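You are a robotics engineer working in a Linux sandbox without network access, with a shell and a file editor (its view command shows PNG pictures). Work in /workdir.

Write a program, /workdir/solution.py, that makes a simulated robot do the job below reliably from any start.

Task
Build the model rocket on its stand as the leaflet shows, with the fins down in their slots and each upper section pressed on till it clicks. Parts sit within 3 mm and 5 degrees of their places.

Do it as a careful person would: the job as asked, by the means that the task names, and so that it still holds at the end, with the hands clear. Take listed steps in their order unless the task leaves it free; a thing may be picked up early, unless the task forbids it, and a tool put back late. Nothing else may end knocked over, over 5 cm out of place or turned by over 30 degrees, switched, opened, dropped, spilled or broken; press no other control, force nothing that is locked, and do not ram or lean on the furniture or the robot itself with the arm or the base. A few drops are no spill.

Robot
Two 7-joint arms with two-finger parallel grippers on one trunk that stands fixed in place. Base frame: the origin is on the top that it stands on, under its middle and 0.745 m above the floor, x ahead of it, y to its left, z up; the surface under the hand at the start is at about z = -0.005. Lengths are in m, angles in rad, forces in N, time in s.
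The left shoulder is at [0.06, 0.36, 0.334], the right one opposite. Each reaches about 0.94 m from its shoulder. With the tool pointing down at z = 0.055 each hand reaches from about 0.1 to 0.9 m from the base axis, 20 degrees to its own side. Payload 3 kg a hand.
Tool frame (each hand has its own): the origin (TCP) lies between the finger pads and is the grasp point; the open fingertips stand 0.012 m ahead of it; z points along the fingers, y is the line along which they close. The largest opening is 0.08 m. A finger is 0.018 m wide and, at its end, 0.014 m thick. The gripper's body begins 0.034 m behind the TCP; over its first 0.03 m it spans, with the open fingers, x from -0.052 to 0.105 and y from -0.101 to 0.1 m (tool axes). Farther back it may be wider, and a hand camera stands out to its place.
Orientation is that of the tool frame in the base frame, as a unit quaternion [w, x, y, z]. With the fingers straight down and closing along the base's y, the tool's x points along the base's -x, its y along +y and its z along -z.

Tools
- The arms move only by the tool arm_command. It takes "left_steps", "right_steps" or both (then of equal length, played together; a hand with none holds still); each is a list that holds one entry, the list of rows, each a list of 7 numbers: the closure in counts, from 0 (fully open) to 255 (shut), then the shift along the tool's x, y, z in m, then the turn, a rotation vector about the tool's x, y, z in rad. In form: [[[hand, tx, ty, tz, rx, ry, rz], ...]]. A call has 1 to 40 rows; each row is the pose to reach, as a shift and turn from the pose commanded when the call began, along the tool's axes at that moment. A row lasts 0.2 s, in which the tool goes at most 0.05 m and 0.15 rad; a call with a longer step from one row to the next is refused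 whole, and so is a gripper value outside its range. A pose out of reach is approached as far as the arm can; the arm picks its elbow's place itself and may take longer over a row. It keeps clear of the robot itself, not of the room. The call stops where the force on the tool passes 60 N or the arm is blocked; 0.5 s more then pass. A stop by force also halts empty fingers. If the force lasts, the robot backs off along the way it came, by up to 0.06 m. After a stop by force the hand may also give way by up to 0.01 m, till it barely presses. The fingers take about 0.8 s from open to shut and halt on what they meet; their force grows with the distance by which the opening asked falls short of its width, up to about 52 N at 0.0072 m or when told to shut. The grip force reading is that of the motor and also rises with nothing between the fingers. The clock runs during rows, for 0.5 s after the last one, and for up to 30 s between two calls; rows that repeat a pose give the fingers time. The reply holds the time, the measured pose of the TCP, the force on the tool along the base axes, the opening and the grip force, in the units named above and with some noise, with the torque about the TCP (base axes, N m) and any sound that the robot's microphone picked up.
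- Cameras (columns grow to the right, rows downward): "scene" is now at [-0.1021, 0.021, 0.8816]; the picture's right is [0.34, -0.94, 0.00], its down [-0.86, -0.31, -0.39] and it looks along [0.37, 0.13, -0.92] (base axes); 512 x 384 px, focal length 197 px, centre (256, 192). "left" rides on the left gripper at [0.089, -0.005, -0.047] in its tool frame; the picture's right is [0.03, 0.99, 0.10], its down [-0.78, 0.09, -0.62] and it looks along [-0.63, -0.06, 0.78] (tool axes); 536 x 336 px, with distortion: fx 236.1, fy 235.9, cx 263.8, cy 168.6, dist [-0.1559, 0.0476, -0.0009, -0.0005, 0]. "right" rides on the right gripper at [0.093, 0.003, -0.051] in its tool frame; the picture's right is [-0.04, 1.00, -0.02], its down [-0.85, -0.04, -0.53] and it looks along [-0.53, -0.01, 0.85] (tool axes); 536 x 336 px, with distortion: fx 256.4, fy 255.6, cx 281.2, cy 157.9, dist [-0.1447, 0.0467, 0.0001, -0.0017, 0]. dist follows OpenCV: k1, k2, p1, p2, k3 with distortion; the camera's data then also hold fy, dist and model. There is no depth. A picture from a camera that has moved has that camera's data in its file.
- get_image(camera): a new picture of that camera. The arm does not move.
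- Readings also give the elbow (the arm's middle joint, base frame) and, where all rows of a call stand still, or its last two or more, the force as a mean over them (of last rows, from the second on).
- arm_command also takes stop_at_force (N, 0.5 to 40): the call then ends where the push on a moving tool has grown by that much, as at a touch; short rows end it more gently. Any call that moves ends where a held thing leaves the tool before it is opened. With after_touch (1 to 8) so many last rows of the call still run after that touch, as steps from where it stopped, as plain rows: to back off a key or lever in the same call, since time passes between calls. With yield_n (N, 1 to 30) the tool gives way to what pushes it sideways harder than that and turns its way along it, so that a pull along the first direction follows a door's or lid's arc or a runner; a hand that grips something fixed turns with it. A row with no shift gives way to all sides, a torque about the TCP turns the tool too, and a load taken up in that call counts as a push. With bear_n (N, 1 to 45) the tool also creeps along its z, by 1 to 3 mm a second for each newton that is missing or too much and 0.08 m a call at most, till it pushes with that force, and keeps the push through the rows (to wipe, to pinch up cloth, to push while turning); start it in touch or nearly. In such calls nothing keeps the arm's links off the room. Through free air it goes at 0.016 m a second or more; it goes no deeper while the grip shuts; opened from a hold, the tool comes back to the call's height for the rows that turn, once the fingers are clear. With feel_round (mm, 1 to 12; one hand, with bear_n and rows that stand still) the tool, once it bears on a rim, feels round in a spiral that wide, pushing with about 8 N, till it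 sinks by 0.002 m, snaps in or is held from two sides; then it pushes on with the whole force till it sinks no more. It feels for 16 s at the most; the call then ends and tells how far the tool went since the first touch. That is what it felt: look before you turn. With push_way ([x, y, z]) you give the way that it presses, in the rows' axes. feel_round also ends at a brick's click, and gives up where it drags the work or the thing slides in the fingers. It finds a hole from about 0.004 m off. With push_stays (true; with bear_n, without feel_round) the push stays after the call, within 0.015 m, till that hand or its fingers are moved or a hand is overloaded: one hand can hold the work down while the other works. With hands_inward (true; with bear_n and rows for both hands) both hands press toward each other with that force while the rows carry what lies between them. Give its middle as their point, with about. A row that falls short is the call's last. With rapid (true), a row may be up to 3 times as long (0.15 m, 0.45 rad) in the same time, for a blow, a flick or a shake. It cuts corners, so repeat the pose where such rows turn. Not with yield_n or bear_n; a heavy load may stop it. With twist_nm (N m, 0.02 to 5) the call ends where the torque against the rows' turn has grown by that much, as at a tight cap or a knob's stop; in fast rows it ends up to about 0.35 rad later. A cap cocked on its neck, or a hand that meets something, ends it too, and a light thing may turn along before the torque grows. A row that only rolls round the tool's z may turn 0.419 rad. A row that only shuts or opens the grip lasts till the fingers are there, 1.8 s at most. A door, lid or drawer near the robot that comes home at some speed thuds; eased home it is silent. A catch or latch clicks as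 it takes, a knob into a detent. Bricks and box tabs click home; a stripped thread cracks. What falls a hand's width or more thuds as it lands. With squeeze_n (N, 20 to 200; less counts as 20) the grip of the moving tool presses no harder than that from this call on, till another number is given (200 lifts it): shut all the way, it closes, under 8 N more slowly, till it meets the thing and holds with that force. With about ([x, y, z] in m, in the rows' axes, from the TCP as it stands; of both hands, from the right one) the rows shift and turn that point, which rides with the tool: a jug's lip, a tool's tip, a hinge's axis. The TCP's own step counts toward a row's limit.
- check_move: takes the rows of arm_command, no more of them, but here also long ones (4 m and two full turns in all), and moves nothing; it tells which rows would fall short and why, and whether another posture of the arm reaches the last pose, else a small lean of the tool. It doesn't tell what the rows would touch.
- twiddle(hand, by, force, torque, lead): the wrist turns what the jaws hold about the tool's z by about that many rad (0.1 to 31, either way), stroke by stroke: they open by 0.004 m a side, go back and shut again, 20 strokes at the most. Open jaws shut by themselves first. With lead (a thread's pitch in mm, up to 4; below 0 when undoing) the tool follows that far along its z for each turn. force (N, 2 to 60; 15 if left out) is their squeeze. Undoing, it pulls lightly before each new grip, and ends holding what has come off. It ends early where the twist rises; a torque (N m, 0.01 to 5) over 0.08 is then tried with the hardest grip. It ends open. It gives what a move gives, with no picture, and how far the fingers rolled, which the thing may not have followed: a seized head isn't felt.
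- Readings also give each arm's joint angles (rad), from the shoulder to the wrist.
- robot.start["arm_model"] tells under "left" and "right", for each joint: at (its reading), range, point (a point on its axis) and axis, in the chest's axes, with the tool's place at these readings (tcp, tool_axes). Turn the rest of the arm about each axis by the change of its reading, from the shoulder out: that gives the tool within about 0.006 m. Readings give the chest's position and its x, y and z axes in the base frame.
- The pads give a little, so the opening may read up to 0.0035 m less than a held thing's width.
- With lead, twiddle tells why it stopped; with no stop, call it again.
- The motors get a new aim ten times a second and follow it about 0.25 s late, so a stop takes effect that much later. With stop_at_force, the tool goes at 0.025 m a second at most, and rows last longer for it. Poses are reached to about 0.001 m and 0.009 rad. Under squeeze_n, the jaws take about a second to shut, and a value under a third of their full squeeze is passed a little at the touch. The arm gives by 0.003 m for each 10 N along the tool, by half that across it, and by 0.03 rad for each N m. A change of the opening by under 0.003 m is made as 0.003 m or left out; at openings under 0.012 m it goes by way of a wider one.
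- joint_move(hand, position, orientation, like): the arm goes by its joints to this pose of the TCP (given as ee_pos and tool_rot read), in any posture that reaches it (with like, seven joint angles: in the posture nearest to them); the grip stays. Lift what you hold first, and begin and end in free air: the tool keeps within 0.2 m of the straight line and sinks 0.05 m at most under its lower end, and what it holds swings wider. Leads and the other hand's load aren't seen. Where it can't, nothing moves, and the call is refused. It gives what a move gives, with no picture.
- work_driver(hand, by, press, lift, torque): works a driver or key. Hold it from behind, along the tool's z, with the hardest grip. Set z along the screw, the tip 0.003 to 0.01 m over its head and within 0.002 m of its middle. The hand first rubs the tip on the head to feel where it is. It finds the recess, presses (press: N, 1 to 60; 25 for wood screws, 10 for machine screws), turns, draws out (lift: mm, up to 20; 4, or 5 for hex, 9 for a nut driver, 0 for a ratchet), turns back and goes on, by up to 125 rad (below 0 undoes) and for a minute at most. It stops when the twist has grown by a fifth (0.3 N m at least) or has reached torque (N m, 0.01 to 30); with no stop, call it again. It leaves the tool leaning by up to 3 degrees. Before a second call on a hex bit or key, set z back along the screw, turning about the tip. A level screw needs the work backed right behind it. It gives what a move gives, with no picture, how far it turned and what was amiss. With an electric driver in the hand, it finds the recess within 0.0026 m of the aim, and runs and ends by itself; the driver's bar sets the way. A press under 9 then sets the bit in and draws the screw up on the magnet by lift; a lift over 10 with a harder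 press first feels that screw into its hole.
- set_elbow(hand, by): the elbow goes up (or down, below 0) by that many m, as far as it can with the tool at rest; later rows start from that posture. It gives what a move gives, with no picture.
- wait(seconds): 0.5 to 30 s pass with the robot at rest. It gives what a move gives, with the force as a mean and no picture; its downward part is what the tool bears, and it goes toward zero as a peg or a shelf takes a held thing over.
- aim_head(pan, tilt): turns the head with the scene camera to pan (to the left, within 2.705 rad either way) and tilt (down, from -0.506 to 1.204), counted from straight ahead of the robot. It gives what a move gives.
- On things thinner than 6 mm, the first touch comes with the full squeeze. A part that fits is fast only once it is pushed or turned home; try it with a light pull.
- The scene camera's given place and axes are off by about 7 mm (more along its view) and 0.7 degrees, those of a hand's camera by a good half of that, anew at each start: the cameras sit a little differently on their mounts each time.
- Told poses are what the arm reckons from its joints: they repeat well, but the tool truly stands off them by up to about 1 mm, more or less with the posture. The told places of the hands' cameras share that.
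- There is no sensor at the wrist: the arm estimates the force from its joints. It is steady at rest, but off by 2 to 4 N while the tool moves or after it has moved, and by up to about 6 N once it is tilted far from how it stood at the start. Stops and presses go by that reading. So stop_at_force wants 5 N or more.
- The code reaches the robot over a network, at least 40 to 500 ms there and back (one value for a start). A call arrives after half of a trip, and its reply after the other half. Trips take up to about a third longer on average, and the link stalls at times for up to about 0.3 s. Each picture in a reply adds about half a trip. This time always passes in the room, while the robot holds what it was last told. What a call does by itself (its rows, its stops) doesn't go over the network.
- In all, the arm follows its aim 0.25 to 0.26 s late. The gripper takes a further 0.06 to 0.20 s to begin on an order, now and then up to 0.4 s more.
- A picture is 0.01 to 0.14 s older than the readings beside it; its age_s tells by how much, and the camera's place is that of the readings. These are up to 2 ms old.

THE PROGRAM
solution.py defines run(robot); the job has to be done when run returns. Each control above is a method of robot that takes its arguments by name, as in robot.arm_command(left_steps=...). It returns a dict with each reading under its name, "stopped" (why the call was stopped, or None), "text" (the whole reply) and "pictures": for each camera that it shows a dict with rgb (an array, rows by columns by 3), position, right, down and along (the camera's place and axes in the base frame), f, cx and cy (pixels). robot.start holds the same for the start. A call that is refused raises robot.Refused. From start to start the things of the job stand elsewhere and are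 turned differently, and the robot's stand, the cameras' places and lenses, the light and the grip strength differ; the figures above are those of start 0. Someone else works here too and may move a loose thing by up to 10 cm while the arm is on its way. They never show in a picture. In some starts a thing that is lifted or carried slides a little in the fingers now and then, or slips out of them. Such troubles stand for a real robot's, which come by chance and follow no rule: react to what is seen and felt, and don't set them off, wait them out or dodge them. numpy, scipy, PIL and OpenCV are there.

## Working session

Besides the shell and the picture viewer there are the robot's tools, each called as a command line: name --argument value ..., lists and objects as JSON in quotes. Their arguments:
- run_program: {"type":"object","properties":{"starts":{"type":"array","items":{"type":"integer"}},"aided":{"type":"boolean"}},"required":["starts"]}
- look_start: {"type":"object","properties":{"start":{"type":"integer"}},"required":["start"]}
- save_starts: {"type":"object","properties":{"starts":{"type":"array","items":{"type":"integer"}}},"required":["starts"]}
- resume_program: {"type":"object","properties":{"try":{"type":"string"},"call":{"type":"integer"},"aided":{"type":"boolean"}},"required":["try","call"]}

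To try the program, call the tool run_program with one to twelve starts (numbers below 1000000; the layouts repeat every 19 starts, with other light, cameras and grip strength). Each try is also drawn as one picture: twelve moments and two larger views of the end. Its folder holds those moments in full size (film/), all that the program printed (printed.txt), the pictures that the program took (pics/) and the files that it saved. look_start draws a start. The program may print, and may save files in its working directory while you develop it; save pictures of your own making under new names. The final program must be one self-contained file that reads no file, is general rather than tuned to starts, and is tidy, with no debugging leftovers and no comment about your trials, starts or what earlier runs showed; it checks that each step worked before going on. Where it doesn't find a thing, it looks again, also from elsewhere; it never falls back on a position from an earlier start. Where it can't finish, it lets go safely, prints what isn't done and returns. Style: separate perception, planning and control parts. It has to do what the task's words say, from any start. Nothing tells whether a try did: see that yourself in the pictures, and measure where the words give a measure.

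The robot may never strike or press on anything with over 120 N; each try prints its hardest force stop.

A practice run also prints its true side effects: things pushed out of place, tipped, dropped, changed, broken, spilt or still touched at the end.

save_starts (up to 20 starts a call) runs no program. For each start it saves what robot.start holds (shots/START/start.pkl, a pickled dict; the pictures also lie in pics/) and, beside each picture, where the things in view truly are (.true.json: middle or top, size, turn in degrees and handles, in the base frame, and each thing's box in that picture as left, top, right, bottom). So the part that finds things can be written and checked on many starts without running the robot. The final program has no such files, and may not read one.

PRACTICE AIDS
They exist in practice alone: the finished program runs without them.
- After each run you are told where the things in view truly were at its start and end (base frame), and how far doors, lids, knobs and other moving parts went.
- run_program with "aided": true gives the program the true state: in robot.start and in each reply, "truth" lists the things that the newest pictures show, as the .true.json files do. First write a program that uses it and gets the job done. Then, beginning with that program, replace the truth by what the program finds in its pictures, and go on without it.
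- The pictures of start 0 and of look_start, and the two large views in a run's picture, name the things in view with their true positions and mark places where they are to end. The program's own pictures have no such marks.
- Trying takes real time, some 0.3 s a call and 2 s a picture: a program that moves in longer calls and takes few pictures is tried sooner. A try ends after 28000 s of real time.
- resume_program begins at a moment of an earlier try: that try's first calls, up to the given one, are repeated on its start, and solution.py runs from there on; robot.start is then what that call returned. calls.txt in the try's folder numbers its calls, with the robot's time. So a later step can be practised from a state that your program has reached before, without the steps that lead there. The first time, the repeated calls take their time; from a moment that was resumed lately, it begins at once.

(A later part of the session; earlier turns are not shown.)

```bash
cd /workdir && cat src/26_scene.py && cat dev/tm.py dev/drop.py dev/build.sh dev/two.sh
```

```text
# ======================================================================================
# PERCEPTION: what is known of the table
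# ======================================================================================

FINS = ("fin 1", "fin 2", "fin 3")
PARTS = {CAN.name: CAN, **dict.fromkeys(FINS, FIN), TUBE.name: TUBE, BAY.name: BAY, CONE.name: CONE}
KIT = {HOLDER.name: HOLDER, STAND.name: STAND, **PARTS}


def swivelled(thing, angles):
    """The thing, turned by each angle about the upright through its middle."""
    return [thing.at(T) for T in shift(thing.middle) @ turn("z", angles) @ shift(-thing.middle) @ thing.pose]


def refound(thing, views, others):
    """A resting thing, refitted near its pose, or None; the farther off, the more clearly it has to show."""
    def fitted(guess):
        return fit(guess, views, [0.002, 0.002, 0.0012, 0.004, 0.004, 0.05, 0], others)

    def merit(guess):
        return clarity(guess, views, others) - min(norm((guess.pose - thing.pose)[:3, 3]) / 0.02, 0.22)

    guesses = swivelled(thing, [0] if all(m.stands_round for m in thing.members) else [0, -0.08, 0.08, -0.16, 0.16])
    far = slide(guesses, views, lattice([0.01, 0.01, 0.001], 0.001), others, 0.1)
    start = far if merit(fitted(far)) > merit(fitted(thing)) + 0.04 else thing
    found = fitted(start.at(aligned(start.pose, slots_matched(fitted(start), views, others).pose)))
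    return found if merit(found) > 0.48 else None


class Scene:
    """The table's height, the kit's size, and each thing where it was last seen.

    A part that is built in is no thing of its own any more: it belongs to the stand."""

    def __init__(self, shoulders):
        self.floor, self.size = -0.005, 1.0
        self.robot, self.leaflets, self.clutter = trunk(shoulders), [], []
        self.things, self.lost, self.built = {}, {}, []

    @property
    def rocket(self):
        return self.things[STAND.name]

    @property
    def yard(self):
        """The rectangle that holds the kit."""
        points = [thing.middle[:2] for thing in {**self.lost, **self.things}.values()] or [(-1, 0)]
        return np.array([np.min(points, 0), np.max(points, 0)])

    def others(self, *names):
        return self.robot + self.leaflets + [t for name, t in self.things.items() if name not in names]

    def loose(self, kind):
        """The names of the parts of that kind that are not in the rocket yet."""
        return [name for name in PARTS if PARTS[name] is kind and name not in self.built]

    def open_to(self, point, eye):
        """Whether neither the robot nor a leaflet stands between the point and the eye."""
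        return not any(thing.kind.shape.hides(thing.local(point[None]), thing.local(eye), 0.004)[0]
                       for thing in self.robot + self.leaflets)

    def base(self, kind, views=()):
        """The member of the rocket that takes a part of that kind; it has some play, which views settle."""
        members = self.rocket.members
        base = next(member for member in members if member.kind is JOINTS[kind].base)
        others = self.others(STAND.name) + [member for member in members if member is not base]
        return fit(base, views, [0.001, 0.001, 0.0007, 0.004, 0.004, 0.03, 0], others) if views else base

    def seats(self, kind, base=None):
        """The free places in the rocket for a part of that kind."""
        joint = JOINTS[kind]
        top = (base or self.base(kind)).place(0, 0, joint.seat[2] + joint.depth)
        top = frame(UP, top[:3, 0], top[:3, 3])
        down = shift(mm([joint.seat[0], 0, -joint.depth]) * self.size)
        seats = top @ turn("z", np.arange(3 if kind is FIN else 1) * THIRD) @ down
        taken = [member.pose for member in self.rocket.members if member.kind is kind]
        return np.array([T for T in seats if all(T[:3, 0] @ fin[:3, 0] < 0.5 for fin in taken)])

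    def seat(self, kind, like, base=None):
        """The free place for a part of that kind that is most like the pose."""
        seat = max(self.seats(kind, base), key=lambda T: T[:3, 0] @ like[:3, 0])
        return seat if kind is FIN else aligned(seat, like)

    def over_seat(self, name):
        """Whether the part was last seen at its place in the rocket, or on its way down there."""
        part = self.things[name]
        if STAND.name not in self.things:
            return False
        offset = (part.pose - self.seat(part.kind, part.pose))[:3, 3]
        return norm(offset[:2]) < 0.008 and -0.01 < offset[2] < JOINTS[part.kind].depth * MM + 0.03

    def build_in(self, name):
        part = self.things.pop(name)
        self.things[STAND.name] = self.rocket.joined(part.at(self.seat(part.kind, part.pose)))
        self.built.append(name)

    def lose(self, name):
        """Notes that a thing is not where it was. The holder and the fins in it go together."""
        holder = self.things.get(HOLDER.name)
        rack = [member for member in (HOLDER.name, *FINS) if holder and member in self.things
                and (abs(holder.local(self.things[member].middle)) < [0.06, 0.016, 0.035]).all()]
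        for member in rack if name in rack else [name]:
            self.lost[member] = self.things.pop(member)

    def track(self, name, views):
        """Refits a resting thing near its known pose; False if the views do not show it there."""
        thing = self.things[name]
        if name == STAND.name:
            thing = thing.at(frame(UP, thing.pose[:3, 0], (*thing.pose[:2, 3], self.floor)))
        found = refound(thing, views, self.others(name))
        self.things[name] = found or thing
        return found is not None

    def gauge(self, views):
        """Takes the kit's size and the table's height from close views of the bare stand."""
        stand, others = self.rocket, self.others(STAND.name)
        sized = [Thing(STAND, stand.pose, stand.size + change) for change in np.arange(-3, 4) * 0.012]
        stand = slide(sized, views, lattice([0.005] * 3, 0.001), others)
        stand = self.things[STAND.name] = fit(stand, views, [0.003, 0.003, 0.003, 0, 0, 0, 0.02], others)
        for name, thing in self.things.items():
            if thing is not stand:
                sized = Thing(thing.kind, thing.pose, thing.size if thing.kind is HOLDER else stand.size)
                offset = np.r_[(thing.middle - sized.middle)[:2], stand.pose[2, 3] - self.floor]
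                self.things[name] = sized.at(shift(offset) @ thing.pose)
        self.floor, self.size = stand.pose[2, 3], stand.size

    def survey(self, views, names, area=WORK_AREA):
        """Adds what the views show, within the area, of those of the named things that are missing."""
        for name in (HOLDER.name, STAND.name, *FINS, TUBE.name, CONE.name, BAY.name, CAN.name):
            wanted = name in names or name == HOLDER.name and set(names) & set(FINS)
            thing = wanted and name not in self.things and self.seek(name, views, area)
            if thing:
                if name == STAND.name and name not in self.lost:
                    self.floor, self.size = thing.pose[2, 3], thing.size
                self.things[name] = thing
                self.lost.pop(name, None)
                self.clutter = [lump for lump in self.clutter if norm(lump.middle - thing.middle) > thing.reach]

    def seek(self, name, views, area):
        kind, others, former = KIT[name], self.others(), self.lost.get(name)
        if kind is FIN and HOLDER.name in self.things:
            fin = fin_in_holder(self.things[HOLDER.name], self.size, views, others)
            if fin or not former:
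                return fin
        if former and name in PARTS and area is not WORK_AREA:
            return find_fallen(kind, self.size, self.floor, views, others, area)
        if former:
            return (name not in PARTS and refound(former, views, others)
                    or find(former.kind, former.size, self.floor, views, others, area))
        gauged = STAND.name in self.things and kind is not HOLDER
        return find(kind, self.size, self.floor, views, others, area, (0.001, 0) if gauged else (0.004, 0.04))

    def on_rocket(self, name, views):
        """The part as it sits at or over a free place in the rocket, and its height over that; or None."""
        kind, best, best_merit = PARTS[name], None, 0.7
        others = self.others(name, STAND.name) + (self.rocket.members if kind is FIN else [])
        depth = JOINTS[kind].depth * MM * self.size
        for seat in self.seats(kind, self.base(kind, views)):
            part = Thing(kind, raised(seat, depth / 2 - 0.0025), self.size)
            part = slide([part], views, lattice([0.001, 0.001, depth / 2], 0.001), others)
            part = slots_matched(slide([part], views, lattice([0.0014] * 3, 0.0007), others), views, others)
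            over_seat = shift((seat - part.pose)[:3, 3] * [1, 1, 0]) @ part.pose
            part = fit(part, views, [0.0003, 0.0003, 0.004, 0.01, 0.01, 0.03, 0], others, over_seat, over_seat)
            merit = (clarity if kind is CAN else likeness)(part, views, others)
            if merit > best_merit:
                best, best_merit = (part, part.pose[2, 3] - seat[2, 3]), merit
        return best


# Monte Carlo: can a fallen part be brought to its place?
__name__='x'; exec(open('/workdir/dev/tp.py').read())
def built_to(S,kind):
    for n,k in PARTS.items():
        if k is kind and (k is not FIN or rng.random()<.4 or n==FINS[2]): return n
        if k is CAN: P=Planner(S,KINS); b=P.berth(k); T=b.poses[b.costs.argmin()]
        else: T=S.seats(k)[0]
        S.things[n]=S.things[n].at(T); S.build_in(n)
def fall(S,n):
    P=Planner(S,KINS); k=PARTS[n]; a,b=S.things[n].middle,S.rocket.middle; sp=P.space('left',0,n)
    sp.solids=[s for s in sp.solids if s not in P.trunk]+[Solid(shift(0,0,0),(0,0,.05),.052)]+[Solid(shift(.03,y,0),(.13,.097,.05)) for y in(.36,-.36)]; sp.other_arm=[]
    while True:
        p=a+(b-a)*rng.random(); d=heading(rng.uniform(0,7)); L=rng.exponential(.05 if k is FIN else .1); m=at_rest(k,k.rests[rng.integers(1,3) if k is FIN else 1 if k is CAN else 0],S.size)
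        yaw=rng.uniform(0,7) if k is not TUBE and k is not CAN else bearing(d)+rng.choice([-1,1])*1.57+rng.normal()*.3; last=None
        for s in np.arange(0,L+.08,.005):
            t=m.at(shift((p+d*s)*[1,1,0]+UP*S.floor)@turn('z',yaw)@shift(-m.middle*[1,1,0])@m.pose)
            free=sp.ball_clearance(np.vstack([t.corners,t.middle,(t.corners+t.middle)/2])[None],np.zeros(1),False)[0]>0
            if last and (not free or s>L): break
            if free: last=t
        if last and last.middle[0]>-.02: return last
for st in range(int(sys.argv[1]),19,2):
  for rep in range(int(sys.argv[2]),int(sys.argv[3])):
    rng=np.random.default_rng(st*100+rep); kind=[FIN,CAN,TUBE,FIN,BAY,CONE,FIN][(st+rep)%7]; S=truth_scene(st); n=built_to(S,kind); S.things[n]=fall(S,n); P=Planner(S,KINS); out=[]; t0=time.time(); p0=S.things[n].middle
    for step in range(6):
        s=kind is FIN and P.can_turn()
        if s: S.things['stand']=S.rocket.at(S.rocket.pose@turn('z',s[1])); continue
        b=P.berth(kind); part=S.things[n]
        if P.pick(n,b): out.append('pick'); break
        s=kind is FIN and P.visit(n,edge_holds(S.size))
        if s:
            x=P.exchange(s.side,n,s.hold,b); out.append('edge' if x and P.place(x[1].side,n,x[1].hold,b) else 'edge+relay' if x else 'NOEXCHANGE'); break
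        r=next(filter(None,(P.stopover(n,rest,b) for rest in kind.rests[:2])),None)
        if r: out.append('relay'); S.things[n]=part.at(r.poses[0]); continue
        x=P.nudge(n)
        if not x: out.append('STUCK'); break
        out.append('nudge%s'%x[1][:2].round(2)); S.things[n]=part.at(shift(x[1]*(1 if kind is FIN else 1-.012/norm(x[1])))@part.pose)
    print('%2d %d'%(st,rep),n,p0[:2].round(2),' '.join(out),'%.0fs'%(time.time()-t0),flush=True)
# development only: lets parts fall on their way, to practise picking them up
RNG=np.random.default_rng(int(time.time())); TODO=set(PARTS)
@wrapm(Body,'travel')
def _(old,self,arm,goal):
    NOW['goal']=goal; return old(self,arm,goal)
@wrapm(Arm,'hop')
def _(old,self,q):
    if self.load and self.load.name in TODO and (RNG.random()<.5 or abs(q-NOW['goal']).max()<1e-6):
        TODO.discard(self.load.name); old(self,self.q+(q-self.q)*RNG.uniform(.1,1)); load,self.load=self.load,None
        say('   DROP',load.name,(self.tool@load.seen.pose)[:3,3]); EVENTS.append('%.0f DROP %s at %s'%(NOW['t'],load.name,self.tool[:3,3]))
        self.grip(.075); self.rest(1); self.load=load; self.grip(0.0)
    return old(self,q)
#!/bin/bash
# usage: dev/build.sh extra files...
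cd /workdir
{ cat src/*.py; if [ $# -gt 0 ]; then cat dev/x0.py; echo; sed -n '/^def tile/,/imwrite/p' dev/load.py; cat "$@"; fi; } > solution.py
python3 -c "exec(open('/workdir/solution.py').read())"
#!/bin/bash
export OMP_NUM_THREADS=1 OPENBLAS_NUM_THREADS=1; s=$1; shift
python $s 0 "$@" > /tmp/b0 2>&1 & python $s 1 "$@" > /tmp/b1 2>&1; wait; cat /tmp/b0 /tmp/b1 | sort | uniq -c | cut -c5-260
```

```bash
cd /workdir && cat src/42_space.py && cat dev/tp.py dev/sub.py
```

```text
# ======================================================================================
# PLANNING: free space and ways through it
# ======================================================================================

def beads(first, last, radius, count):
    """Balls (x, y, z, radius) in a row."""
    return np.c_[np.linspace(first, last, count), np.full(count, radius)]


LINK_BALLS = [np.vstack(rows) for rows in (
    (beads((0, -.075, 0), (0, -.03, 0), .058, 2), beads((0, -.03, -.06), (0, 0, -.17), .058, 3)),
    (beads((0, 0, .03), (0, 0, .075), .058, 2), beads((0, -.06, .03), (0, -.17, 0), .058, 3)),
    (beads((0, 0, -.1), (.02, .02, -.05), .057, 2), beads((.083, .02, 0), (.083, .06, 0), .054, 2)),
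    (beads((0, 0, .02), (0, 0, .06), .054, 2), beads((-.06, .05, .02), (-.083, .1, 0), .057, 2)),
    (beads((0, 0, -.22), (0, .04, -.17), .055, 2), beads((0, .07, -.13), (0, .09, -.06), .035, 3),
     beads((0, .05, 0), (0, .08, 0), .05, 2)),
    ((0, 0, 0, .052), beads((.088, .035, 0), (.088, -.01, 0), .05, 2)),
    ((0, 0, .075, .047), (.03, .03, .082, .03), (.052, .052, .085, .026)))]
LINK_OF_BALL = np.concatenate([np.full(len(b), i) for i, b in enumerate(LINK_BALLS)])
HAND_BALLS = np.vstack(
    [beads((x, -.093, -.044), (x, .093, -.044), .011, 16) for x in (-.009, .009)]
    + [beads((0, -.082, z), (0, .082, z), .025, 7) for z in (-.06, -.082)]
    + [beads((-.045, y, -.057), (-.045, y, -.074), .013, 2) for y in (-.007, .007)]
    + [beads((.035, 0, -.092), (.07, 0, -.077), .012, 3), (.097, 0, -.063, .025)])


def link_balls(kin):
    """The links of that arm, each in its own frame: the left arm mirrors the right."""
    flips = ([1, kin.mirror, 1, 1], [1, 1, kin.mirror, 1])
    return [balls * flips[i % 2] for i, balls in enumerate(LINK_BALLS)]


def hand_balls(opening):
    """The gripper with its camera and fingers, in the tool frame."""
    finger = np.vstack(
        [beads((x, .007, .0055), (x, .007, -.002), .0068, 2) for x in (-.003, .003)]
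        + [beads((x, .002, .0105), (x, .012, .0105), .002, 2) for x in (-.0075, .0075)]
        + [beads((0, .013, -.011), (0, .018, -.028), .0105, 3)])
    finger[:, 1] += opening / 2
    return np.vstack([HAND_BALLS, finger, finger * [1, -1, 1, 1]])


def carry(T, balls):
    """Middles of the balls for each of the stacked poses."""
    return balls[:, :3] @ np.swapaxes(T[..., :3, :3], -1, -2) + T[..., None, :3, 3]


class Solid:
    """A prism with rounded upright edges: a box, a cylinder or something between."""

    def __init__(self, T, half, radius=0.0, margin=0.0):
        self.to_local, self.middle = inv(T), T[:3, 3]
        self.half, self.radius, self.margin = np.array(half, float), radius, margin
        self.extent = abs(T[:3, :3]) @ (self.half + [radius, radius, 0]) + margin

    def distance(self, points):
        p = abs(apply(self.to_local, points)) - self.half
        side = norm(np.maximum(p[:, :2], 0)) + np.minimum(p[:, :2].max(1), 0) - self.radius
        outside = np.hypot(np.maximum(side, 0), np.maximum(p[:, 2], 0))
        return outside + np.minimum(np.maximum(side, p[:, 2]), 0) - self.margin


class Hull:
    """The convex hull of some points. Off its edges it seems a little nearer than it is."""

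    def __init__(self, T, points, margin):
        self.to_local, low, high = inv(T), points.min(0), points.max(0)
        self.planes = np.vstack([np.unique(ConvexHull(points).equations.round(9), axis=0),
                                 np.c_[np.eye(3), -high], np.c_[-np.eye(3), low]]) - [0, 0, 0, margin]
        self.middle, self.extent = apply(T, (low + high) / 2), abs(T[:3, :3]) @ (high - low) / 2 + margin

    def distance(self, points):
        return (apply(self.to_local, points) @ self.planes[:, :3].T + self.planes[:, 3]).max(1)


@functools.lru_cache(maxsize=200)
def solids_of(thing):
    """The room that a thing takes, with a margin for what is not known of it."""
    shape = thing.kind.shape
    if isinstance(shape, Assembly):
        return [solid for member in thing.members for solid in solids_of(member)]
    if isinstance(shape, Blocks):
        margin = {FIN: 0.0, HOLDER: 0.0, LEAFLET: 0.008}.get(thing.kind, 0.004)
        return [Hull(thing.pose, np.vstack(faces) * thing.size, margin) for faces in shape.prisms]
    steps = [(shape.radius, 0.0)]
    for radius, height in shape.side[:-1]:
        if radius < steps[-1][0] - 2.5 * MM:
            steps.append((radius, height))
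    steps = np.array(steps + [(0, shape.height)]) * thing.size
    return [Solid(thing.pose @ shift(0, 0, (z + top) / 2), (0, 0, (top - z) / 2), radius)
            for (radius, z), (_, top) in zip(steps, steps[1:])]


def load_balls(part):
    """Three balls that hold a part."""
    corners = part.kind.shape.corners
    sides = np.ptp(corners, axis=0) * part.size
    step = part.pose[:3, sides.argmax()] * sides.max() / 3
    return beads(part.middle - step, part.middle + step, np.hypot(np.median(sides) / 2, sides.max() / 6), 3)


def trunk_solids(shoulders):
    """The camera mast and the feet of the arms, with the room that the robot keeps from them."""
    solids = [Solid(shift(0, 0, .025), (0, 0, .025), .052, .002),
              Solid(shift(-.04, 0, .075), (.105, .027, .025)),
              Solid(frame((-.16, 0, .75), (1, 0, 0), (-.085, 0, .475)), (.005, 0, .42), .02),
              Solid(shift(-.13, 0, .92), (.06, .08, .06), 0, .02)]
    for x, y, _ in shoulders:
        solids += [Solid(shift(x - .045, y, .02), (.06, .035, .02), .05, .026),
                   Solid(shift(x - .02, y, .07), (.02, 0, .075), .06, .031),
                   Solid(shift(x, y, .22), (0, 0, .08), 0, .104),
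                   Solid(shift(x - .03, y, -.004), (.13, .097, .005))]
    return solids


class Space:
    """Clearances of one arm, with the given balls for its hand and load, from all that stands still.

    The yard is the part of the table where the kit lies; elsewhere the hand keeps high.
    The tool also keeps behind the planes of the fence."""

    RANGE = 0.04        # larger clearances are all the same
    LINK_ROOM = 0.015   # the links need that much more than the hand: the elbow may stray
    CRUISE = 0.34       # a height of the tool above all that stands on the table

    def __init__(self, kin, solids, other_arm, floor, yard, hand):
        self.kin, self.solids, self.other_arm = kin, solids, other_arm
        self.floor, self.yard, self.hand, self.fence = floor, yard, hand, np.zeros((0, 4))
        self.links = link_balls(kin)
        self.link_radii = np.concatenate(self.links)[:, 3]

    def ball_clearance(self, middles, radii, table=True):
        points = middles.reshape(-1, 3)
        gap = points[:, 2] - (self.floor if table else -np.inf)
        if len(points):
            reach = radii.max() + self.RANGE
            x, y, z = np.ascontiguousarray(points.T)
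            low, high = points.min(0), points.max(0)

            def within(a, b):
                if (a > high).any() or (b < low).any():
                    return []
                return np.flatnonzero((z < b[2]) & (z > a[2]) & (x > a[0]) & (x < b[0])
                                      & (y > a[1]) & (y < b[1]))

            for solid in self.solids:
                near = within(solid.middle - solid.extent - reach, solid.middle + solid.extent + reach)
                if len(near):
                    gap[near] = np.minimum(gap[near], solid.distance(points[near]))
            for balls in self.other_arm:
                near = within((balls[:, :3] - balls[:, 3:]).min(0) - reach,
                              (balls[:, :3] + balls[:, 3:]).max(0) + reach)
                if len(near):
                    apart = cdist(points[near], balls[:, :3]) - balls[:, 3]
                    gap[near] = np.minimum(gap[near], apart.min(1))
        return (gap.reshape(middles.shape[:-1]) - radii).min(-1, initial=self.RANGE)

    def hand_clearance(self, tools, table=True):
        return self.ball_clearance(carry(tools, self.hand), self.hand[:, 3], table)

    def table_clearance(self, tools):
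        return (carry(tools, self.hand)[..., 2] - self.hand[:, 3]).min(-1) - self.floor

    def headroom(self, tools):
        """How far the tool is within the fence and above its lowest height, which rises outside the yard."""
        tcp = tools[..., :3, 3]
        outside = norm(tcp[..., :2] - np.clip(tcp[..., :2], *self.yard))
        within = -(tools[..., 3] @ self.fence.T).max(-1, initial=-1)
        return np.minimum(within, tcp[..., 2] - np.minimum(2 * (outside - 0.1), self.CRUISE))

    def link_clearance(self, q, frames=None):
        frames = self.kin.frames(q) if frames is None else frames
        middles = np.concatenate([carry(frames[:, i], b) for i, b in enumerate(self.links)], 1)
        free, upper = LINK_OF_BALL >= 2, LINK_OF_BALL < 2
        wrist = np.arange(len(free)) >= np.flatnonzero(LINK_OF_BALL == 4)[3]
        gap = self.ball_clearance(middles[:, free], self.link_radii[free] + self.LINK_ROOM)
        big = self.hand[self.hand[:, 3] > 0.012]
        outer = np.concatenate([middles[:, wrist], carry(frames[:, 7], big), frames[:, 7:, :3, 3]], 1)
        radii = np.r_[self.link_radii[wrist], big[:, 3], 0.05]
        apart = norm(outer[:, :, None] - middles[:, None, upper])
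        own = (apart - radii[:, None] - self.link_radii[upper]).min((1, 2), initial=1)
        return np.minimum(gap, own - 0.032)

    def clearance(self, q):
        frames = self.kin.frames(q)
        tools = frames[:, 7]
        return np.min([self.link_clearance(q, frames), self.hand_clearance(tools), self.headroom(tools)], 0)

    def run(self, q, tools, room, slack):
        """The postures in which the arm follows the tool poses from q on, while it has that room and slack."""
        postures = np.array(list(itertools.accumulate(tools, self.kin.follow, initial=q))[1:])
        there = abs(self.kin.tool(postures) - tools).max((1, 2)) < 0.002
        return postures[:np.cumprod(there & (self.clearance(postures) > room) & (self.kin.slack(postures) > slack)).sum()]


def arm_obstacle(kin, q, opening=None):
    """A resting arm as groups of balls with some room round them; given its opening, the hand is just itself."""
    fingers = beads((0, -.045, -.01), (0, .045, -.01), .025, 3)
    groups = link_balls(kin) + [np.vstack([HAND_BALLS[HAND_BALLS[:, 3] > 0.012], fingers])]
    groups = [balls + [0, 0, 0, 0.02] for balls in groups]
    if opening is not None:
        groups[-1] = hand_balls(opening)
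    placed = [np.c_[carry(T, balls), balls[:, 3]] for T, balls in zip(kin.frames(q), groups)]
    return [np.vstack(placed[:2]), np.vstack(placed[2:5]), np.vstack(placed[5:])]


class Router:
    """Finds a way in joint space: straight if possible, else by two random trees."""

    ROOM = 0.025

    def __init__(self, space, start, goal, seed):
        self.space, self.ends = space, np.array([start, goal])
        self.end_room = space.clearance(self.ends) - 0.003
        self.random = np.random.default_rng(seed)

    def free_part(self, a, b):
        """The share of the straight move from a to b that is free."""
        count = int(norm(b - a) / 0.05) + 1
        q = np.linspace(a, b, count + 1)[1:]
        need = (self.end_room + 0.04 * norm(q[:, None] - self.ends)).min(1)
        blocked = np.flatnonzero(self.space.clearance(q) < np.minimum(need, self.ROOM))
        return blocked[0] / count if len(blocked) else 1.0

    def grow(self, tree, target, limit):
        nodes, parents = tree
        nearest = int(norm(np.array(nodes) - target).argmin())
        share = min(1.0, limit / max(norm(target - nodes[nearest]), 1e-9))
        step = (target - nodes[nearest]) * share
        part = self.free_part(nodes[nearest], nodes[nearest] + step)
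        if part > 0:
            nodes.append(nodes[nearest] + step * (1 if part == 1 else 0.8 * part))
            parents.append(nearest)
        return part

    def find(self, tries=400):
        if self.free_part(*self.ends) == 1:
            return list(self.ends)
        kin = self.space.kin
        trees = [([q], [-1]) for q in self.ends]
        for attempt in range(tries):
            middle = self.ends[0] + (self.ends[1] - self.ends[0]) * self.random.random()
            target = middle + self.random.normal(size=7) * min(1.2, 0.3 + attempt / 100)
            target = np.clip(target, kin.low + 0.15, kin.high - 0.15)
            first, second = trees[attempt % 2], trees[1 - attempt % 2]
            if self.grow(first, target, 1.2) > 0 and self.grow(second, first[0][-1], 99) == 1:
                halves = []
                for nodes, parents in trees:
                    chain = [len(nodes) - 1]
                    while parents[chain[-1]] >= 0:
                        chain.append(parents[chain[-1]])
                    halves.append([nodes[i] for i in chain])
                return self.shorten(halves[0][::-1] + halves[1][1:])
        return None

    def shorten(self, way):
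        for _ in range(3):
            i = 1
            while i < len(way) - 1:
                before, after = way[i - 1], way[i + 1]
                if self.free_part(before, after) == 1:
                    del way[i]
                    continue
                drawn_in = 0.7 * way[i] + 0.15 * (before + after)
                if self.free_part(before, drawn_in) == 1 and self.free_part(drawn_in, after) == 1:
                    way[i] = drawn_in
                i += 1
        return way


def hops(kin, a, b, longest):
    """Splits a joint move so that the robot has no reason to take another way than the straight."""
    track = kin.tool(np.linspace(a, b, 21))[:, :3, 3]
    stray = cdist(track, np.linspace(track[0], track[-1], 21)).min(1).max()
    sag = min(track[0, 2], track[-1, 2]) - track[:, 2].min()
    if stray < 0.13 and sag < 0.025 and abs(b - a).max() < longest:
        return [b]
    return hops(kin, a, (a + b) / 2, longest) + hops(kin, (a + b) / 2, b, longest)


exec(open('/workdir/dev/load.py').read())
import json
KIND={'rocket stand':STAND,'fin can':CAN,'body tube':TUBE,'payload bay':BAY,'nose cone':CONE,'fin holder':HOLDER,'leaflet':LEAFLET}
start=pickle.load(open('/workdir/shots/0/start.pkl','rb')); KINS={s:Kinematics(start,s) for s in SIDES}
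def truth_scene(st):
    L=[]
    for f in glob.glob(f'/workdir/shots/{st}/pics/*.true.json'):
        d=json.load(open(f)); L+=d if isinstance(d,list) else d.get('things',d)
    for f in glob.glob(f'/workdir/runs/00[79]_start{st}/data.pkl'):
        for e in pickle.load(open(f,'rb'))[:10]: L+=e['truth']
    if st==12: L.append(dict(name='fin holder',centre=[.25,-.2,0],size=[.14,.034,.017],yaw=-100,tilt=0))
    T={(t['name'],tuple(t['centre'])):t for t in L}.values()
    s=[t for t in T if t['name']=='rocket stand'][0]; S=Scene([k.shoulder for k in KINS.values()]); S.floor=s['foot_top_z'][0]; S.size=s['size'][0]/.12
    for t in T:
        if t['name'] not in KIND:
            if t['name']!='rocket fin':
                a,b,c=np.array(t['size'])/2; S.clutter.append(Thing(Kind('clutter',Blocks([box((-a,a),(-b,b),(-c,c))],1,[])),shift(t['centre'])@turn('z',np.radians(t['yaw']))))
            continue
        k=KIND[t['name']]; z={HOLDER:t['size'][0]/.14,LEAFLET:t['size'][0]/.42}.get(k,S.size)
        th=at_rest(k,k.rests[0],z); th=th.at(shift(0,0,S.floor)@turn('z',np.radians(t['yaw']-30*(k is CAN)))@th.pose); th=th.at(shift((t['centre']-th.middle)*[1,1,0])@th.pose)
        if k is LEAFLET: S.leaflets.append(th)
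        else: S.things[k.name]=th
    for n,i in zip(FINS,(-1,0,1)): S.things[n]=Thing(FIN,slot_in_holder(S.things[HOLDER.name],i,S.size),S.size)
    return S
def dry(S):
    P=Planner(S,KINS); out=[]
    for kind in PARTS.values():
        t=time.time()
        for _ in range(3):
            st=kind is FIN and P.can_turn()
            if not st: break
            out.append('TURN %s %.0f'%(st[0].side[0],np.degrees(st[1]))); S.things['stand']=S.rocket.at(S.rocket.pose@turn('z',st[1]))
        b=P.berth(kind); c={P.pick(n,b):n for n in S.loose(kind)}; p=cheapest(c); n=c[p]; part=S.things[n]
        if not p:
            r=P.stopover(n,b)
            if r:
                p=P.pick(n,r); out.append('RELAY %s %.1f %s'%(p.side,p.hold.cost,r.poses[0,:2,3].round(2))); part=S.things[n]=part.at(r.poses[0]); p=P.pick(n,b)
        if p:
            h=Hold(inv(part.pose)@p.part@p.hold.pose,p.hold.width,p.hold.opening); q=P.place(p.side,n,h,b); S.things[n]=part.at(q.part)
            push=P.visit(n,pushing_holds(S.things[n]))
            out.append('%s %s h%.1f c%.1f%s %.0fs'%(n[-3:],p.side[0],p.hold.cost,p.cost,'' if push else ' nopush',time.time()-t))
        else: out.append(n[-3:]+' NONE %.0fs'%(time.time()-t)); S.things[n]=part.at(b.poses[0])
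        S.build_in(n)
    return out
if __name__=='__main__':
    for st in range(int(sys.argv[1]),19,2): print(st,' | '.join(dry(truth_scene(st))),flush=True)
def sub(f,a,b):
    s=open(f).read(); assert s.count(a)==1,(f,s.count(a),a); open(f,'w').write(s.replace(a,b))
def cut(f,a,b,new):
    s=open(f).read(); i=s.index(a); j=s.index(b,i+1) if b else len(s); open(f,'w').write(s[:i]+new+s[j:])
```

```bash
cd /workdir && cat dev/scatter.py && grep -n -B12 -A3 "cannot be brought" runs/020_start2*/say.txt | cut -c1-220 | head -90
```

```text
# development only: drops parts over the stand, the holder and the table, and records how they lie
def _run(robot):
    B=Builder(robot); body,S,P,H=B.body,B.scene,B.planner,B.handler; rng=np.random.default_rng(int(time.time()))
    body.explore(); order=list(PARTS)
    for kind in list(PARTS.values())[:rng.choice([0,0,1,2])]:
        any(B.guarded(B.step,kind,0) for _ in range(5))
    def one(name):
        H.free_hands(); kind=PARTS[name]
        if name not in S.things:
            body.search_round([name],S.lost[name].middle)
            if name not in S.things: return True
        if HOLDER.name in S.things and rng.random()<(.45 if kind is FIN else .2): spot=S.things[HOLDER.name].place(rng.uniform(-60,60),rng.uniform(-10,10),0)[:3,3]+UP*.05
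        else: spot=S.rocket.pose[:3,3]+heading(rng.uniform(0,7))*rng.uniform(.035,.07)+UP*(.1 if S.built else .06)
        poses=shift(spot)@ROUND[::3]@turn('y',rng.normal()*.3)@turn('x',rng.normal()*.2)@shift(-.02*(kind is FIN),0,0); berth=Berth(poses,0.0,0.01)
        st=P.pick(name,berth) or kind is FIN and P.visit(name,edge_holds(S.size))
        if not st: EVENTS.append('cannot pick '+name); return True
        arm=H.take(name,st)
        if st.hold.by_edges: berth=Berth(shift(spot+UP*.03)@ROUND[::3]@turn('y',rng.normal()*.5)@pose(arm.held.pose[:3,:3])@shift(-.02,0,-.02),0.0,0.01)
        H.carry(arm,berth); S.lost[name]=arm.held; arm.load=None; arm.grip(.075); arm.rest(2); body.rise(arm)
        v=arm.look(); body.search_round([name],spot); EVENTS.append('%.0f dropped %s, found %s'%(NOW['t'],name,name in S.things and S.things[name].middle))
        return True
    for name in [n for n in order if n not in S.built]*2+[n for n in order[:4] if n not in S.built]:
        if name in S.things and STAND.name in S.things: any(B.guarded(one,name) for _ in range(2))
runs/020_start25/say.txt-59- 426.2 in_hand 40 payload bay  [0.3, -0.1, -0.2] [0.0, -0.4, -0.1] clar 1.47 w 0.0329
runs/020_start25/say.txt-60- 436.2 in_hand 41 payload bay  [-0.3, -0.0, -0.1] [0.0, 0.3, -0.0] clar 1.44 w 0.0329
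runs/020_start25/say.txt-61- 438.9    reply 283 ['heard: thud']
runs/020_start25/say.txt-62- 459.6 survey 42 3 {'payload bay': [0.185, 0.01, 0.016]} missing []
runs/020_start25/say.txt-63- 459.6 --- reach call 299 nose cone left lean 108 hold 4.2 cost 5.2 
runs/020_start25/say.txt-64- 480.8 track 43 nose cone False [0.0, 0.0, 0.0] [0.0, 0.0, 0.0] clar -0.06 pts [100]
runs/020_start25/say.txt-65- 480.8 >>> Trying again: nose cone is not where it was.
runs/020_start25/say.txt-66- 495.3 survey 44 3 {'nose cone': [0.191, -0.069, 0.009]} missing []
runs/020_start25/say.txt-67- 495.3 --- reach call 319 nose cone left lean 98 hold 3.5 cost 4.4 
runs/020_start25/say.txt-68- 505.5 track 45 nose cone True [-0.2, -0.2, 1.6] [-0.0, -0.0, 0.1] clar 1.27 pts [117]
runs/020_start25/say.txt-69- 509.5 track 46 nose cone True [-0.3, 0.1, 0.1] [-0.0, -0.0, -0.1] clar 1.26 pts [117, 117]
runs/020_start25/say.txt-70- 517.6 in_hand 47 nose cone  [0.1, 0.3, 0.2] [-0.1, -0.1, 0.3] clar 1.14 w 0.0304
runs/020_start25/say.txt:71: 517.6 >>> Trying again: nose cone cannot be brought there as it is held.
runs/020_start25/say.txt-72- 517.6 --- put_down call 333
runs/020_start25/say.txt-73- 521.9 in_hand 48 nose cone  [0.1, 0.3, 0.2] [-0.0, -0.2, 0.2] clar 1.23 w 0.0304
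runs/020_start25/say.txt-74- 528.4    stop {'speed': 0.008, 'stop_at_force': 5} [0.3, -0.6, 10.0] [0.2 1.  0.1]
--
runs/020_start25/say.txt-89- 687.9 track 59 body tube True [8.9, -5.5, -0.0] [0.2, -0.1, 0.4] clar 1.52 pts [389]
runs/020_start25/say.txt-90- 687.9 >>> Trying again: body tube lies a little otherwise.
runs/020_start25/say.txt-91- 687.9 --- reach call 439 body tube left lean -65 hold 0.0 cost 0.7 
runs/020_start25/say.txt-92- 692.6 track 60 body tube True [0.1, 0.2, 0.0] [0.1, -0.1, -0.1] clar 1.50 pts [390]
runs/020_start25/say.txt-93- 698.3 track 61 body tube True [0.0, 0.2, 0.3] [0.1, -0.0, -0.0] clar 1.53 pts [390, 489]
runs/020_start25/say.txt-94- 707.1 in_hand 62 body tube  [-0.5, -0.0, 0.5] [0.0, -0.7, -0.1] clar 1.36 w 0.0402
runs/020_start25/say.txt-95- 716.0 in_hand 63 body tube SLID [-1.7, -0.1, 0.7] [0.1, -2.2, -0.1] clar 1.30 w 0.0402
runs/020_start25/say.txt-96- 740.3 survey 64 3 {'body tube': [0.293, 0.152, 0.017]} missing []
runs/020_start25/say.txt-97- 740.3 --- reach call 477 payload bay left lean 95 hold 3.5 cost 5.6 
runs/020_start25/say.txt-98- 750.0 track 65 payload bay True [0.5, -0.9, -0.9] [0.0, -0.0, 0.2] clar 1.39 pts [236]
runs/020_start25/say.txt-99- 754.0 track 66 payload bay True [-0.1, -0.0, 0.1] [-0.0, 0.0, -0.0] clar 1.39 pts [236, 243]
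runs/020_start25/say.txt-100- 762.5 in_hand 67 payload bay  [0.2, -0.2, 0.0] [0.0, 0.7, -0.2] clar 1.38 w 0.0404
runs/020_start25/say.txt:101: 762.5 >>> Trying again: payload bay cannot be brought there as it is held.
runs/020_start25/say.txt-102- 762.5 --- put_down call 491
runs/020_start25/say.txt-103- 767.2 in_hand 68 payload bay  [0.1, -0.1, -0.3] [0.0, 0.4, -0.3] clar 1.39 w 0.0404
runs/020_start25/say.txt-104- 773.8    stop {'speed': 0.008, 'stop_at_force': 5} [-0.1, -0.2, 9.6] [-0.6 -0.2 -0.3]
--
runs/020_start26/say.txt-67- 677.1 survey 47 3 {'nose cone': [0.055, 0.058, 0.008]} missing []
runs/020_start26/say.txt-68- 677.1 --- reach call 422 fin 1 left lean -90 hold 1.2 cost 1.3 edges
runs/020_start26/say.txt-69- 701.2 track 48 fin 1 True [0.2, -0.4, 1.5] [0.0, -0.0, -0.1] clar 1.51 pts [219]
runs/020_start26/say.txt-70- 705.6 track 49 fin 1 True [0.1, 0.2, -0.7] [0.0, 0.1, 0.1] clar 1.53 pts [219, 219]
runs/020_start26/say.txt-71- 718.8 in_hand 50 fin  [0.1, 0.0, 0.5] [-0.0, 0.2, 0.0] clar 1.56 w 0.0405
runs/020_start26/say.txt-72- 723.0 in_hand 51 fin  [-0.1, -0.0, 0.8] [-0.0, 0.2, 0.0] clar 1.53 w 0.0405
runs/020_start26/say.txt-73- 725.9    reply 448 ['heard: thud, thud']
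runs/020_start26/say.txt-74- 747.2 survey 52 3 {'fin 1': [0.269, -0.101, -0.003]} missing []
runs/020_start26/say.txt-75- 747.2 --- reach call 461 fin 2 left lean -173 hold 1.6 cost 1.9 edges
runs/020_start26/say.txt-76- 757.8 track 53 fin 2 True [-0.2, -0.1, 0.4] [-0.0, 0.1, -0.5] clar 1.43 pts [198]
runs/020_start26/say.txt-77- 762.3 track 54 fin 2 True [-0.5, 0.1, -0.6] [-0.0, 0.2, 0.0] clar 1.44 pts [199, 187]
runs/020_start26/say.txt-78- 775.2 in_hand 55 fin  [-0.2, -0.1, 0.6] [-0.1, 0.4, -0.0] clar 1.22 w 0.0513
runs/020_start26/say.txt:79: 775.2 >>> Trying again: fin 2 cannot be brought there as it is held.
runs/020_start26/say.txt-80- 775.2 --- put_down call 477
runs/020_start26/say.txt:81: 775.2 >>> Trying again: fin 2 cannot be brought there as it is held.
runs/020_start26/say.txt-82- 775.2 --- put_down call 477
runs/020_start26/say.txt:83: 775.2 >>> Trying again: fin 2 cannot be brought there as it is held.
runs/020_start26/say.txt-84- 775.2 --- put_down call 477
runs/020_start26/say.txt:85: 775.2 >>> Trying again: fin 2 cannot be brought there as it is held.
runs/020_start26/say.txt-86- 775.2 --- put_down call 477
runs/020_start26/say.txt:87: 775.2 >>> Trying again: fin 2 cannot be brought there as it is held.
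runs/020_start26/say.txt-88- 775.2 --- put_down call 477
runs/020_start26/say.txt:89: 775.2 >>> Trying again: fin 2 cannot be brought there as it is held.
runs/020_start26/say.txt-90- 775.2 --- put_down call 477
runs/020_start26/say.txt:91: 775.2 >>> Trying again: fin 2 cannot be brought there as it is held.
runs/020_start26/say.txt-92- 775.2 --- put_down call 477
runs/020_start26/say.txt:93: 775.2 >>> Trying again: fin 2 cannot be brought there as it is held.
--
runs/020_start27/say.txt-33- 380.5 survey 27 3 {'body tube': [0.099, -0.225, 0.021]} missing []
runs/020_start27/say.txt-34- 380.5 --- reach call 287 payload bay right lean -65 hold 0.7 cost 1.7 
runs/020_start27/say.txt-35- 404.5 track 28 payload bay True [0.3, 0.9, 0.4] [0.0, -0.0, -0.1] clar 1.47 pts [161]
runs/020_start27/say.txt-36- 408.1 track 29 payload bay True [-0.0, 0.0, -0.0] [0.0, 0.0, 0.1] clar 1.52 pts [161, 186]
runs/020_start27/say.txt-37- 418.0 in_hand 30 payload bay SLID [-2.7, 0.0, 3.7] [-0.0, -6.3, 0.0] clar 1.62 w 0.0335
runs/020_start27/say.txt-38- 428.8 in_hand 31 payload bay SLID [9.0, -0.4, 2.5] [0.1, 3.4, -0.2] clar 1.44 w 0.0304
runs/020_start27/say.txt-39- 431.5 in_hand 32 payload bay  [0.1, -0.1, -0.0] [0.0, -0.1, -0.1] clar 1.36 w 0.0304
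runs/020_start27/say.txt-40- 457.9 survey 33 3 {} missing ['payload bay']
runs/020_start27/say.txt-41- 457.9 --- reach call 351 nose cone right lean 108 hold 2.0 cost 2.3 
runs/020_start27/say.txt-42- 500.0 track 34 nose cone True [-1.3, 0.6, 1.1] [0.0, -0.0, 0.1] clar 1.25 pts [121]
runs/020_start27/say.txt-43- 506.0 track 35 nose cone True [-0.1, 0.0, -0.3] [0.0, 0.1, 0.1] clar 1.24 pts [121, 123]
runs/020_start27/say.txt-44- 516.1 in_hand 36 nose cone  [-1.0, -0.3, -0.0] [0.1, -0.1, -0.2] clar 1.18 w 0.0304
runs/020_start27/say.txt:45: 516.1 >>> Trying again: nose cone cannot be brought there as it is held.
runs/020_start27/say.txt-46- 516.1 --- put_down call 378
runs/020_start27/say.txt-47- 521.5 in_hand 37 nose cone  [-0.7, -0.3, 0.3] [0.1, -0.1, -0.2] clar 1.17 w 0.0304
runs/020_start27/say.txt-48- 527.1    stop {'speed': 0.008, 'stop_at_force': 5} [-0.3, 0.2, 10.4] [1.8 0.5 2.5]
```

```bash
cd /workdir && cat dev/trace.py | cut -c1-260
```

```text
# development-only logging
import traceback
TILES=[]; EVENTS=[]; NOW={'t':0,'n':0,'log':0,'views':0,'sheets':0}
_print=print
def say(*a):
    with open('say.txt','a') as f: _print('%6.1f'%NOW.get('t',0),*a,file=f)
def print(*a): EVENTS.append('%.0f '%NOW.get('t',0)+' '.join(map(str,a))); say('>>>',*a)
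def wrapm(cls,name):
    def deco(f):
        old=getattr(cls,name); setattr(cls,name,lambda self,*a,**k: f(old,self,*a,**k))
    return deco
def store(kind,item):
    with open('log.pkl','ab') as f: pickle.dump((kind,item),f)
def mmv(v): return (np.asarray(v)*1000).round(1).tolist()
def dump(t): return (t.kind.name,t.pose,t.size)+(([(m.kind.name,m.pose) for m in t.members[1:]],) if len(t.members)>1 else ())
def flush_tiles():
    if TILES: sheet(TILES,6,'fit%d.jpg'%NOW['sheets']); NOW['sheets']+=1; TILES.clear()
def addtile(th,views,others,label):
    for v in views[-1:]:
        p=Trace(v,th,others).pixels; c=v.project(th.corners).clip([0,0],v.size)
        im=tile(v,p[::2],(c.min(0)+c.max(0))/2,int(np.ptp(c,axis=0).max()+50),300,.7)
        cv2.putText(im,'%d %s'%(NOW['log'],label),(2,14),0,.45,(255,255,0),1); TILES.append(im)
    if len(TILES)>=24: flush_tiles()
def record(what,scene,name,views,before,after,**more):
    store('log',dict(what=what,name=name,views=[v.number for v in views],screens=[[dump(t) for t in v.screens[1:]] for v in views],before=before and dump(before),after=after and dump(after),things={n:dump(t) for n,t in scene.things.items()},lost={n:dump(t) for
@wrapm(Body,'__init__')
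def _(old,self,robot):
    old(self,robot); NOW['body']=self
@wrapm(Arm,'note')
def _(old,self,r):
    NOW['t']=r['time_s']; NOW['n']+=1; out=old(self,r)
    x=[l[:200] for l in extra(r) if 'changed by as much' not in l and not l.startswith('truth')]
    if x: say('   reply',NOW['n'],x)
    if any('heard' in l and 'snap' not in l for l in x): EVENTS.append('%.0f %s'%(NOW['t'],[l for l in x if 'heard' in l]))
    return out
@wrapm(Arm,'reaches')
def _(old,self,*g):
    NOW['n']+=1; t=self.robot.check_move(**self.steps(g))['text']
    if 'fall short' in t: say('   check',t[:250])
    return 'fall short' not in t
@wrapm(Arm,'hop')
def _(old,self,q):
    q0=self.q; jm=self.robot.joint_move
    class R:
        Refused=self.robot.Refused
        def joint_move(**k):
            try: return jm(**k)
            except R.Refused as e: say('   why',str(e)[:300]); raise
        wait=self.robot.wait
    robot,self.robot=self.robot,R
    try: out=old(self,q)
    finally: self.robot=robot
    store('hops',(self.side,q0,q,self.q,out,NOW['t'],NOW['body'].arms[other(self.side)].q))
    if not out: say('   REFUSED hop',self.side,self.q,q); EVENTS.append('%.0f refused'%NOW['t'])
    elif abs(self.q-q).max()>.3: say('   hop dev',self.side,self.q,q)
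    return out
@wrapm(Arm,'look')
def _(old,self):
    real=self.robot; got={}
    class R:
        wait=real.wait
        def get_image(**k): got.update(real.get_image(**k)); NOW['n']+=1; return got
    self.robot=R
    try: v=old(self)
    finally: self.robot=real
    v.number=NOW['views']; NOW['views']+=1
    store('views',dict(pic=dict(v.picture,rgb=cv2.imencode('.png',v.rgb)[1]),tool=v.tool,pose=v.pose,opening=v.opening,truth=got.get('truth'),t=NOW['t'],side=self.side))
    for t in got.get('truth') or []:
        if t['name']=='rocket stand':
            if 'stand' in NOW and norm(np.subtract(t['centre'],NOW['stand']))>.002: say('   TRUE stand moved',NOW['stand'],t['centre']); EVENTS.append('%.0f TRUE stand moved %s'%(NOW['t'],mmv(np.subtract(t['centre'],NOW['stand']))))
            NOW['stand']=t['centre']
    return v
@wrapm(Scene,'track')
def _(old,self,name,views):
    b=self.things[name]; out=old(self,name,views); a=self.things[name]; o=self.others(name)
    say('track',NOW['log'],name,out,mmv(a.middle-b.middle),np.degrees(to_step(a.pose@inv(b.pose))[3:]).round(1).tolist(),'clar %.2f'%clarity(a,views,o),'pts',[len(Trace(v,a,o).points) for v in views])
    addtile(a,views,o,'track '+name); record('track',self,name,views,b,a); return out
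@wrapm(Scene,'gauge')
def _(old,self,views):
    b=(self.floor,self.size); t=self.things['stand']; old(self,views); say('gauge',np.round(b,4),'->','%.4f %.4f'%(self.floor,self.size),self.things['stand'].middle); record('gauge',self,'stand',views,t,self.things['stand'])
@wrapm(Scene,'survey')
def _(old,self,views,names,*a):
    b=set(self.things); record('survey',self,None,views,None,None,names=list(names),area=a,poses=[v.pose for v in views]); old(self,views,names,*a); say('survey',NOW['log']-1,len(views),{n:t.middle.round(3).tolist() for n,t in self.things.items() if n not in b
@wrapm(Scene,'on_rocket')
def _(old,self,name,views):
    out=old(self,name,views); o=self.others(name,'stand')
    say('on_rocket',NOW['log'],name,out and ('h %.1f like %.2f'%(out[1]*1000,likeness(out[0],views,o)),mmv((out[0].pose-self.seat(out[0].kind,out[0].pose))[:2,3])))
    addtile(out[0] if out else self.things[name],views,o,'seat '+name); record('on_rocket',self,name,views,None,out and out[0]); return out
@wrapm(GripFit,'solve')
def _(old,self):
    a,slid=old(self); view=self.view; w=a.at(view.tool@a.pose); o=self.others; part=self.former.at(inv(view.tool)@self.former.pose)
    say('in_hand',NOW['log'],part.kind.name,'SLID' if slid else '',mmv((a.pose-part.pose)[:3,3]),np.degrees(to_step(a.pose@inv(part.pose))[3:]).round(1).tolist(),'clar %.2f'%clarity(w,[view],o),'w',view.opening)
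    if slid: EVENTS.append('%.0f slid %s %s'%(NOW['t'],part.kind.name,mmv(to_step(a.pose@inv(part.pose))[[0,2,4]])))
    addtile(w,[view],o,'hand'); record('in_hand',NOW['body'].scene,part.kind.name,[view],part,a); return a,slid
@wrapm(Builder,'step')
def _(old,self,kind,*a):
    say('=== STEP call',NOW['n'],kind.name); return old(self,kind,*a)
@wrapm(Handler,'reach')
def _(old,self,name,s):
    say('--- reach call',NOW['n'],name,s.side,'lean %.0f hold %.1f cost %.1f'%(np.degrees(np.arctan2(-s.hold.pose[0,2],-s.hold.pose[2,2])),s.hold.cost,s.cost),'edges' if s.hold.by_edges else ''); return old(self,name,s)
for _n in ('put_down','hand_over','push_home','turn_can'):
    @wrapm(Handler,_n)
    def _(old,self,*a):
        say('---',old.__name__,'call',NOW['n']); EVENTS.append('%.0f %s'%(NOW['t'],old.__name__)); return old(self,*a)
@wrapm(Joiner,'miss_in_touch')
def _(old,self):
    b=self.offset(self.arm.tool); m=old(self); NOW['pecks']=NOW.get('pecks',0)+1; say('  peck',mmv(b),'seen',mmv(self.offset(self.arm.tool)),'miss',mmv(m@self.mouth[:3,:3])); return m
@wrapm(Joiner,'enter')
def _(old,self):
    NOW['pecks']=0
    try: old(self); say('  entered',mmv(self.offset(self.arm.tool)@self.mouth[:3,:3]))
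    finally: NOW.setdefault('P',[]).append(NOW['pecks'])
@wrapm(Joiner,'lower')
def _(old,self):
    old(self); say('  lowered',mmv(self.offset(self.arm.tool)+UP*self.depth))
@wrapm(Arm,'move')
def _(old,self,*g,**k):
    out=old(self,*g,**k)
    if not out and k.get('stop_at_force') not in (6,11): say('   stop',k,mmv((self.tool-g[-1])[:3,3]),self.force)
    return out
_run=run
def run(robot):
    t=time.process_time()
    try: _run(robot)
    except Exception: EVENTS.append(traceback.format_exc()[-900:]); say(traceback.format_exc())
    flush_tiles()
    import resource
    _print('t %.0f cpu %.0f calls %d pics %d pecks %s mem %d'%(NOW['t'],time.process_time()-t,NOW['n'],NOW['views'],NOW.get('P'),resource.getrusage(0).ru_maxrss/1000)); _print('\n'.join(EVENTS[-30:]))
```

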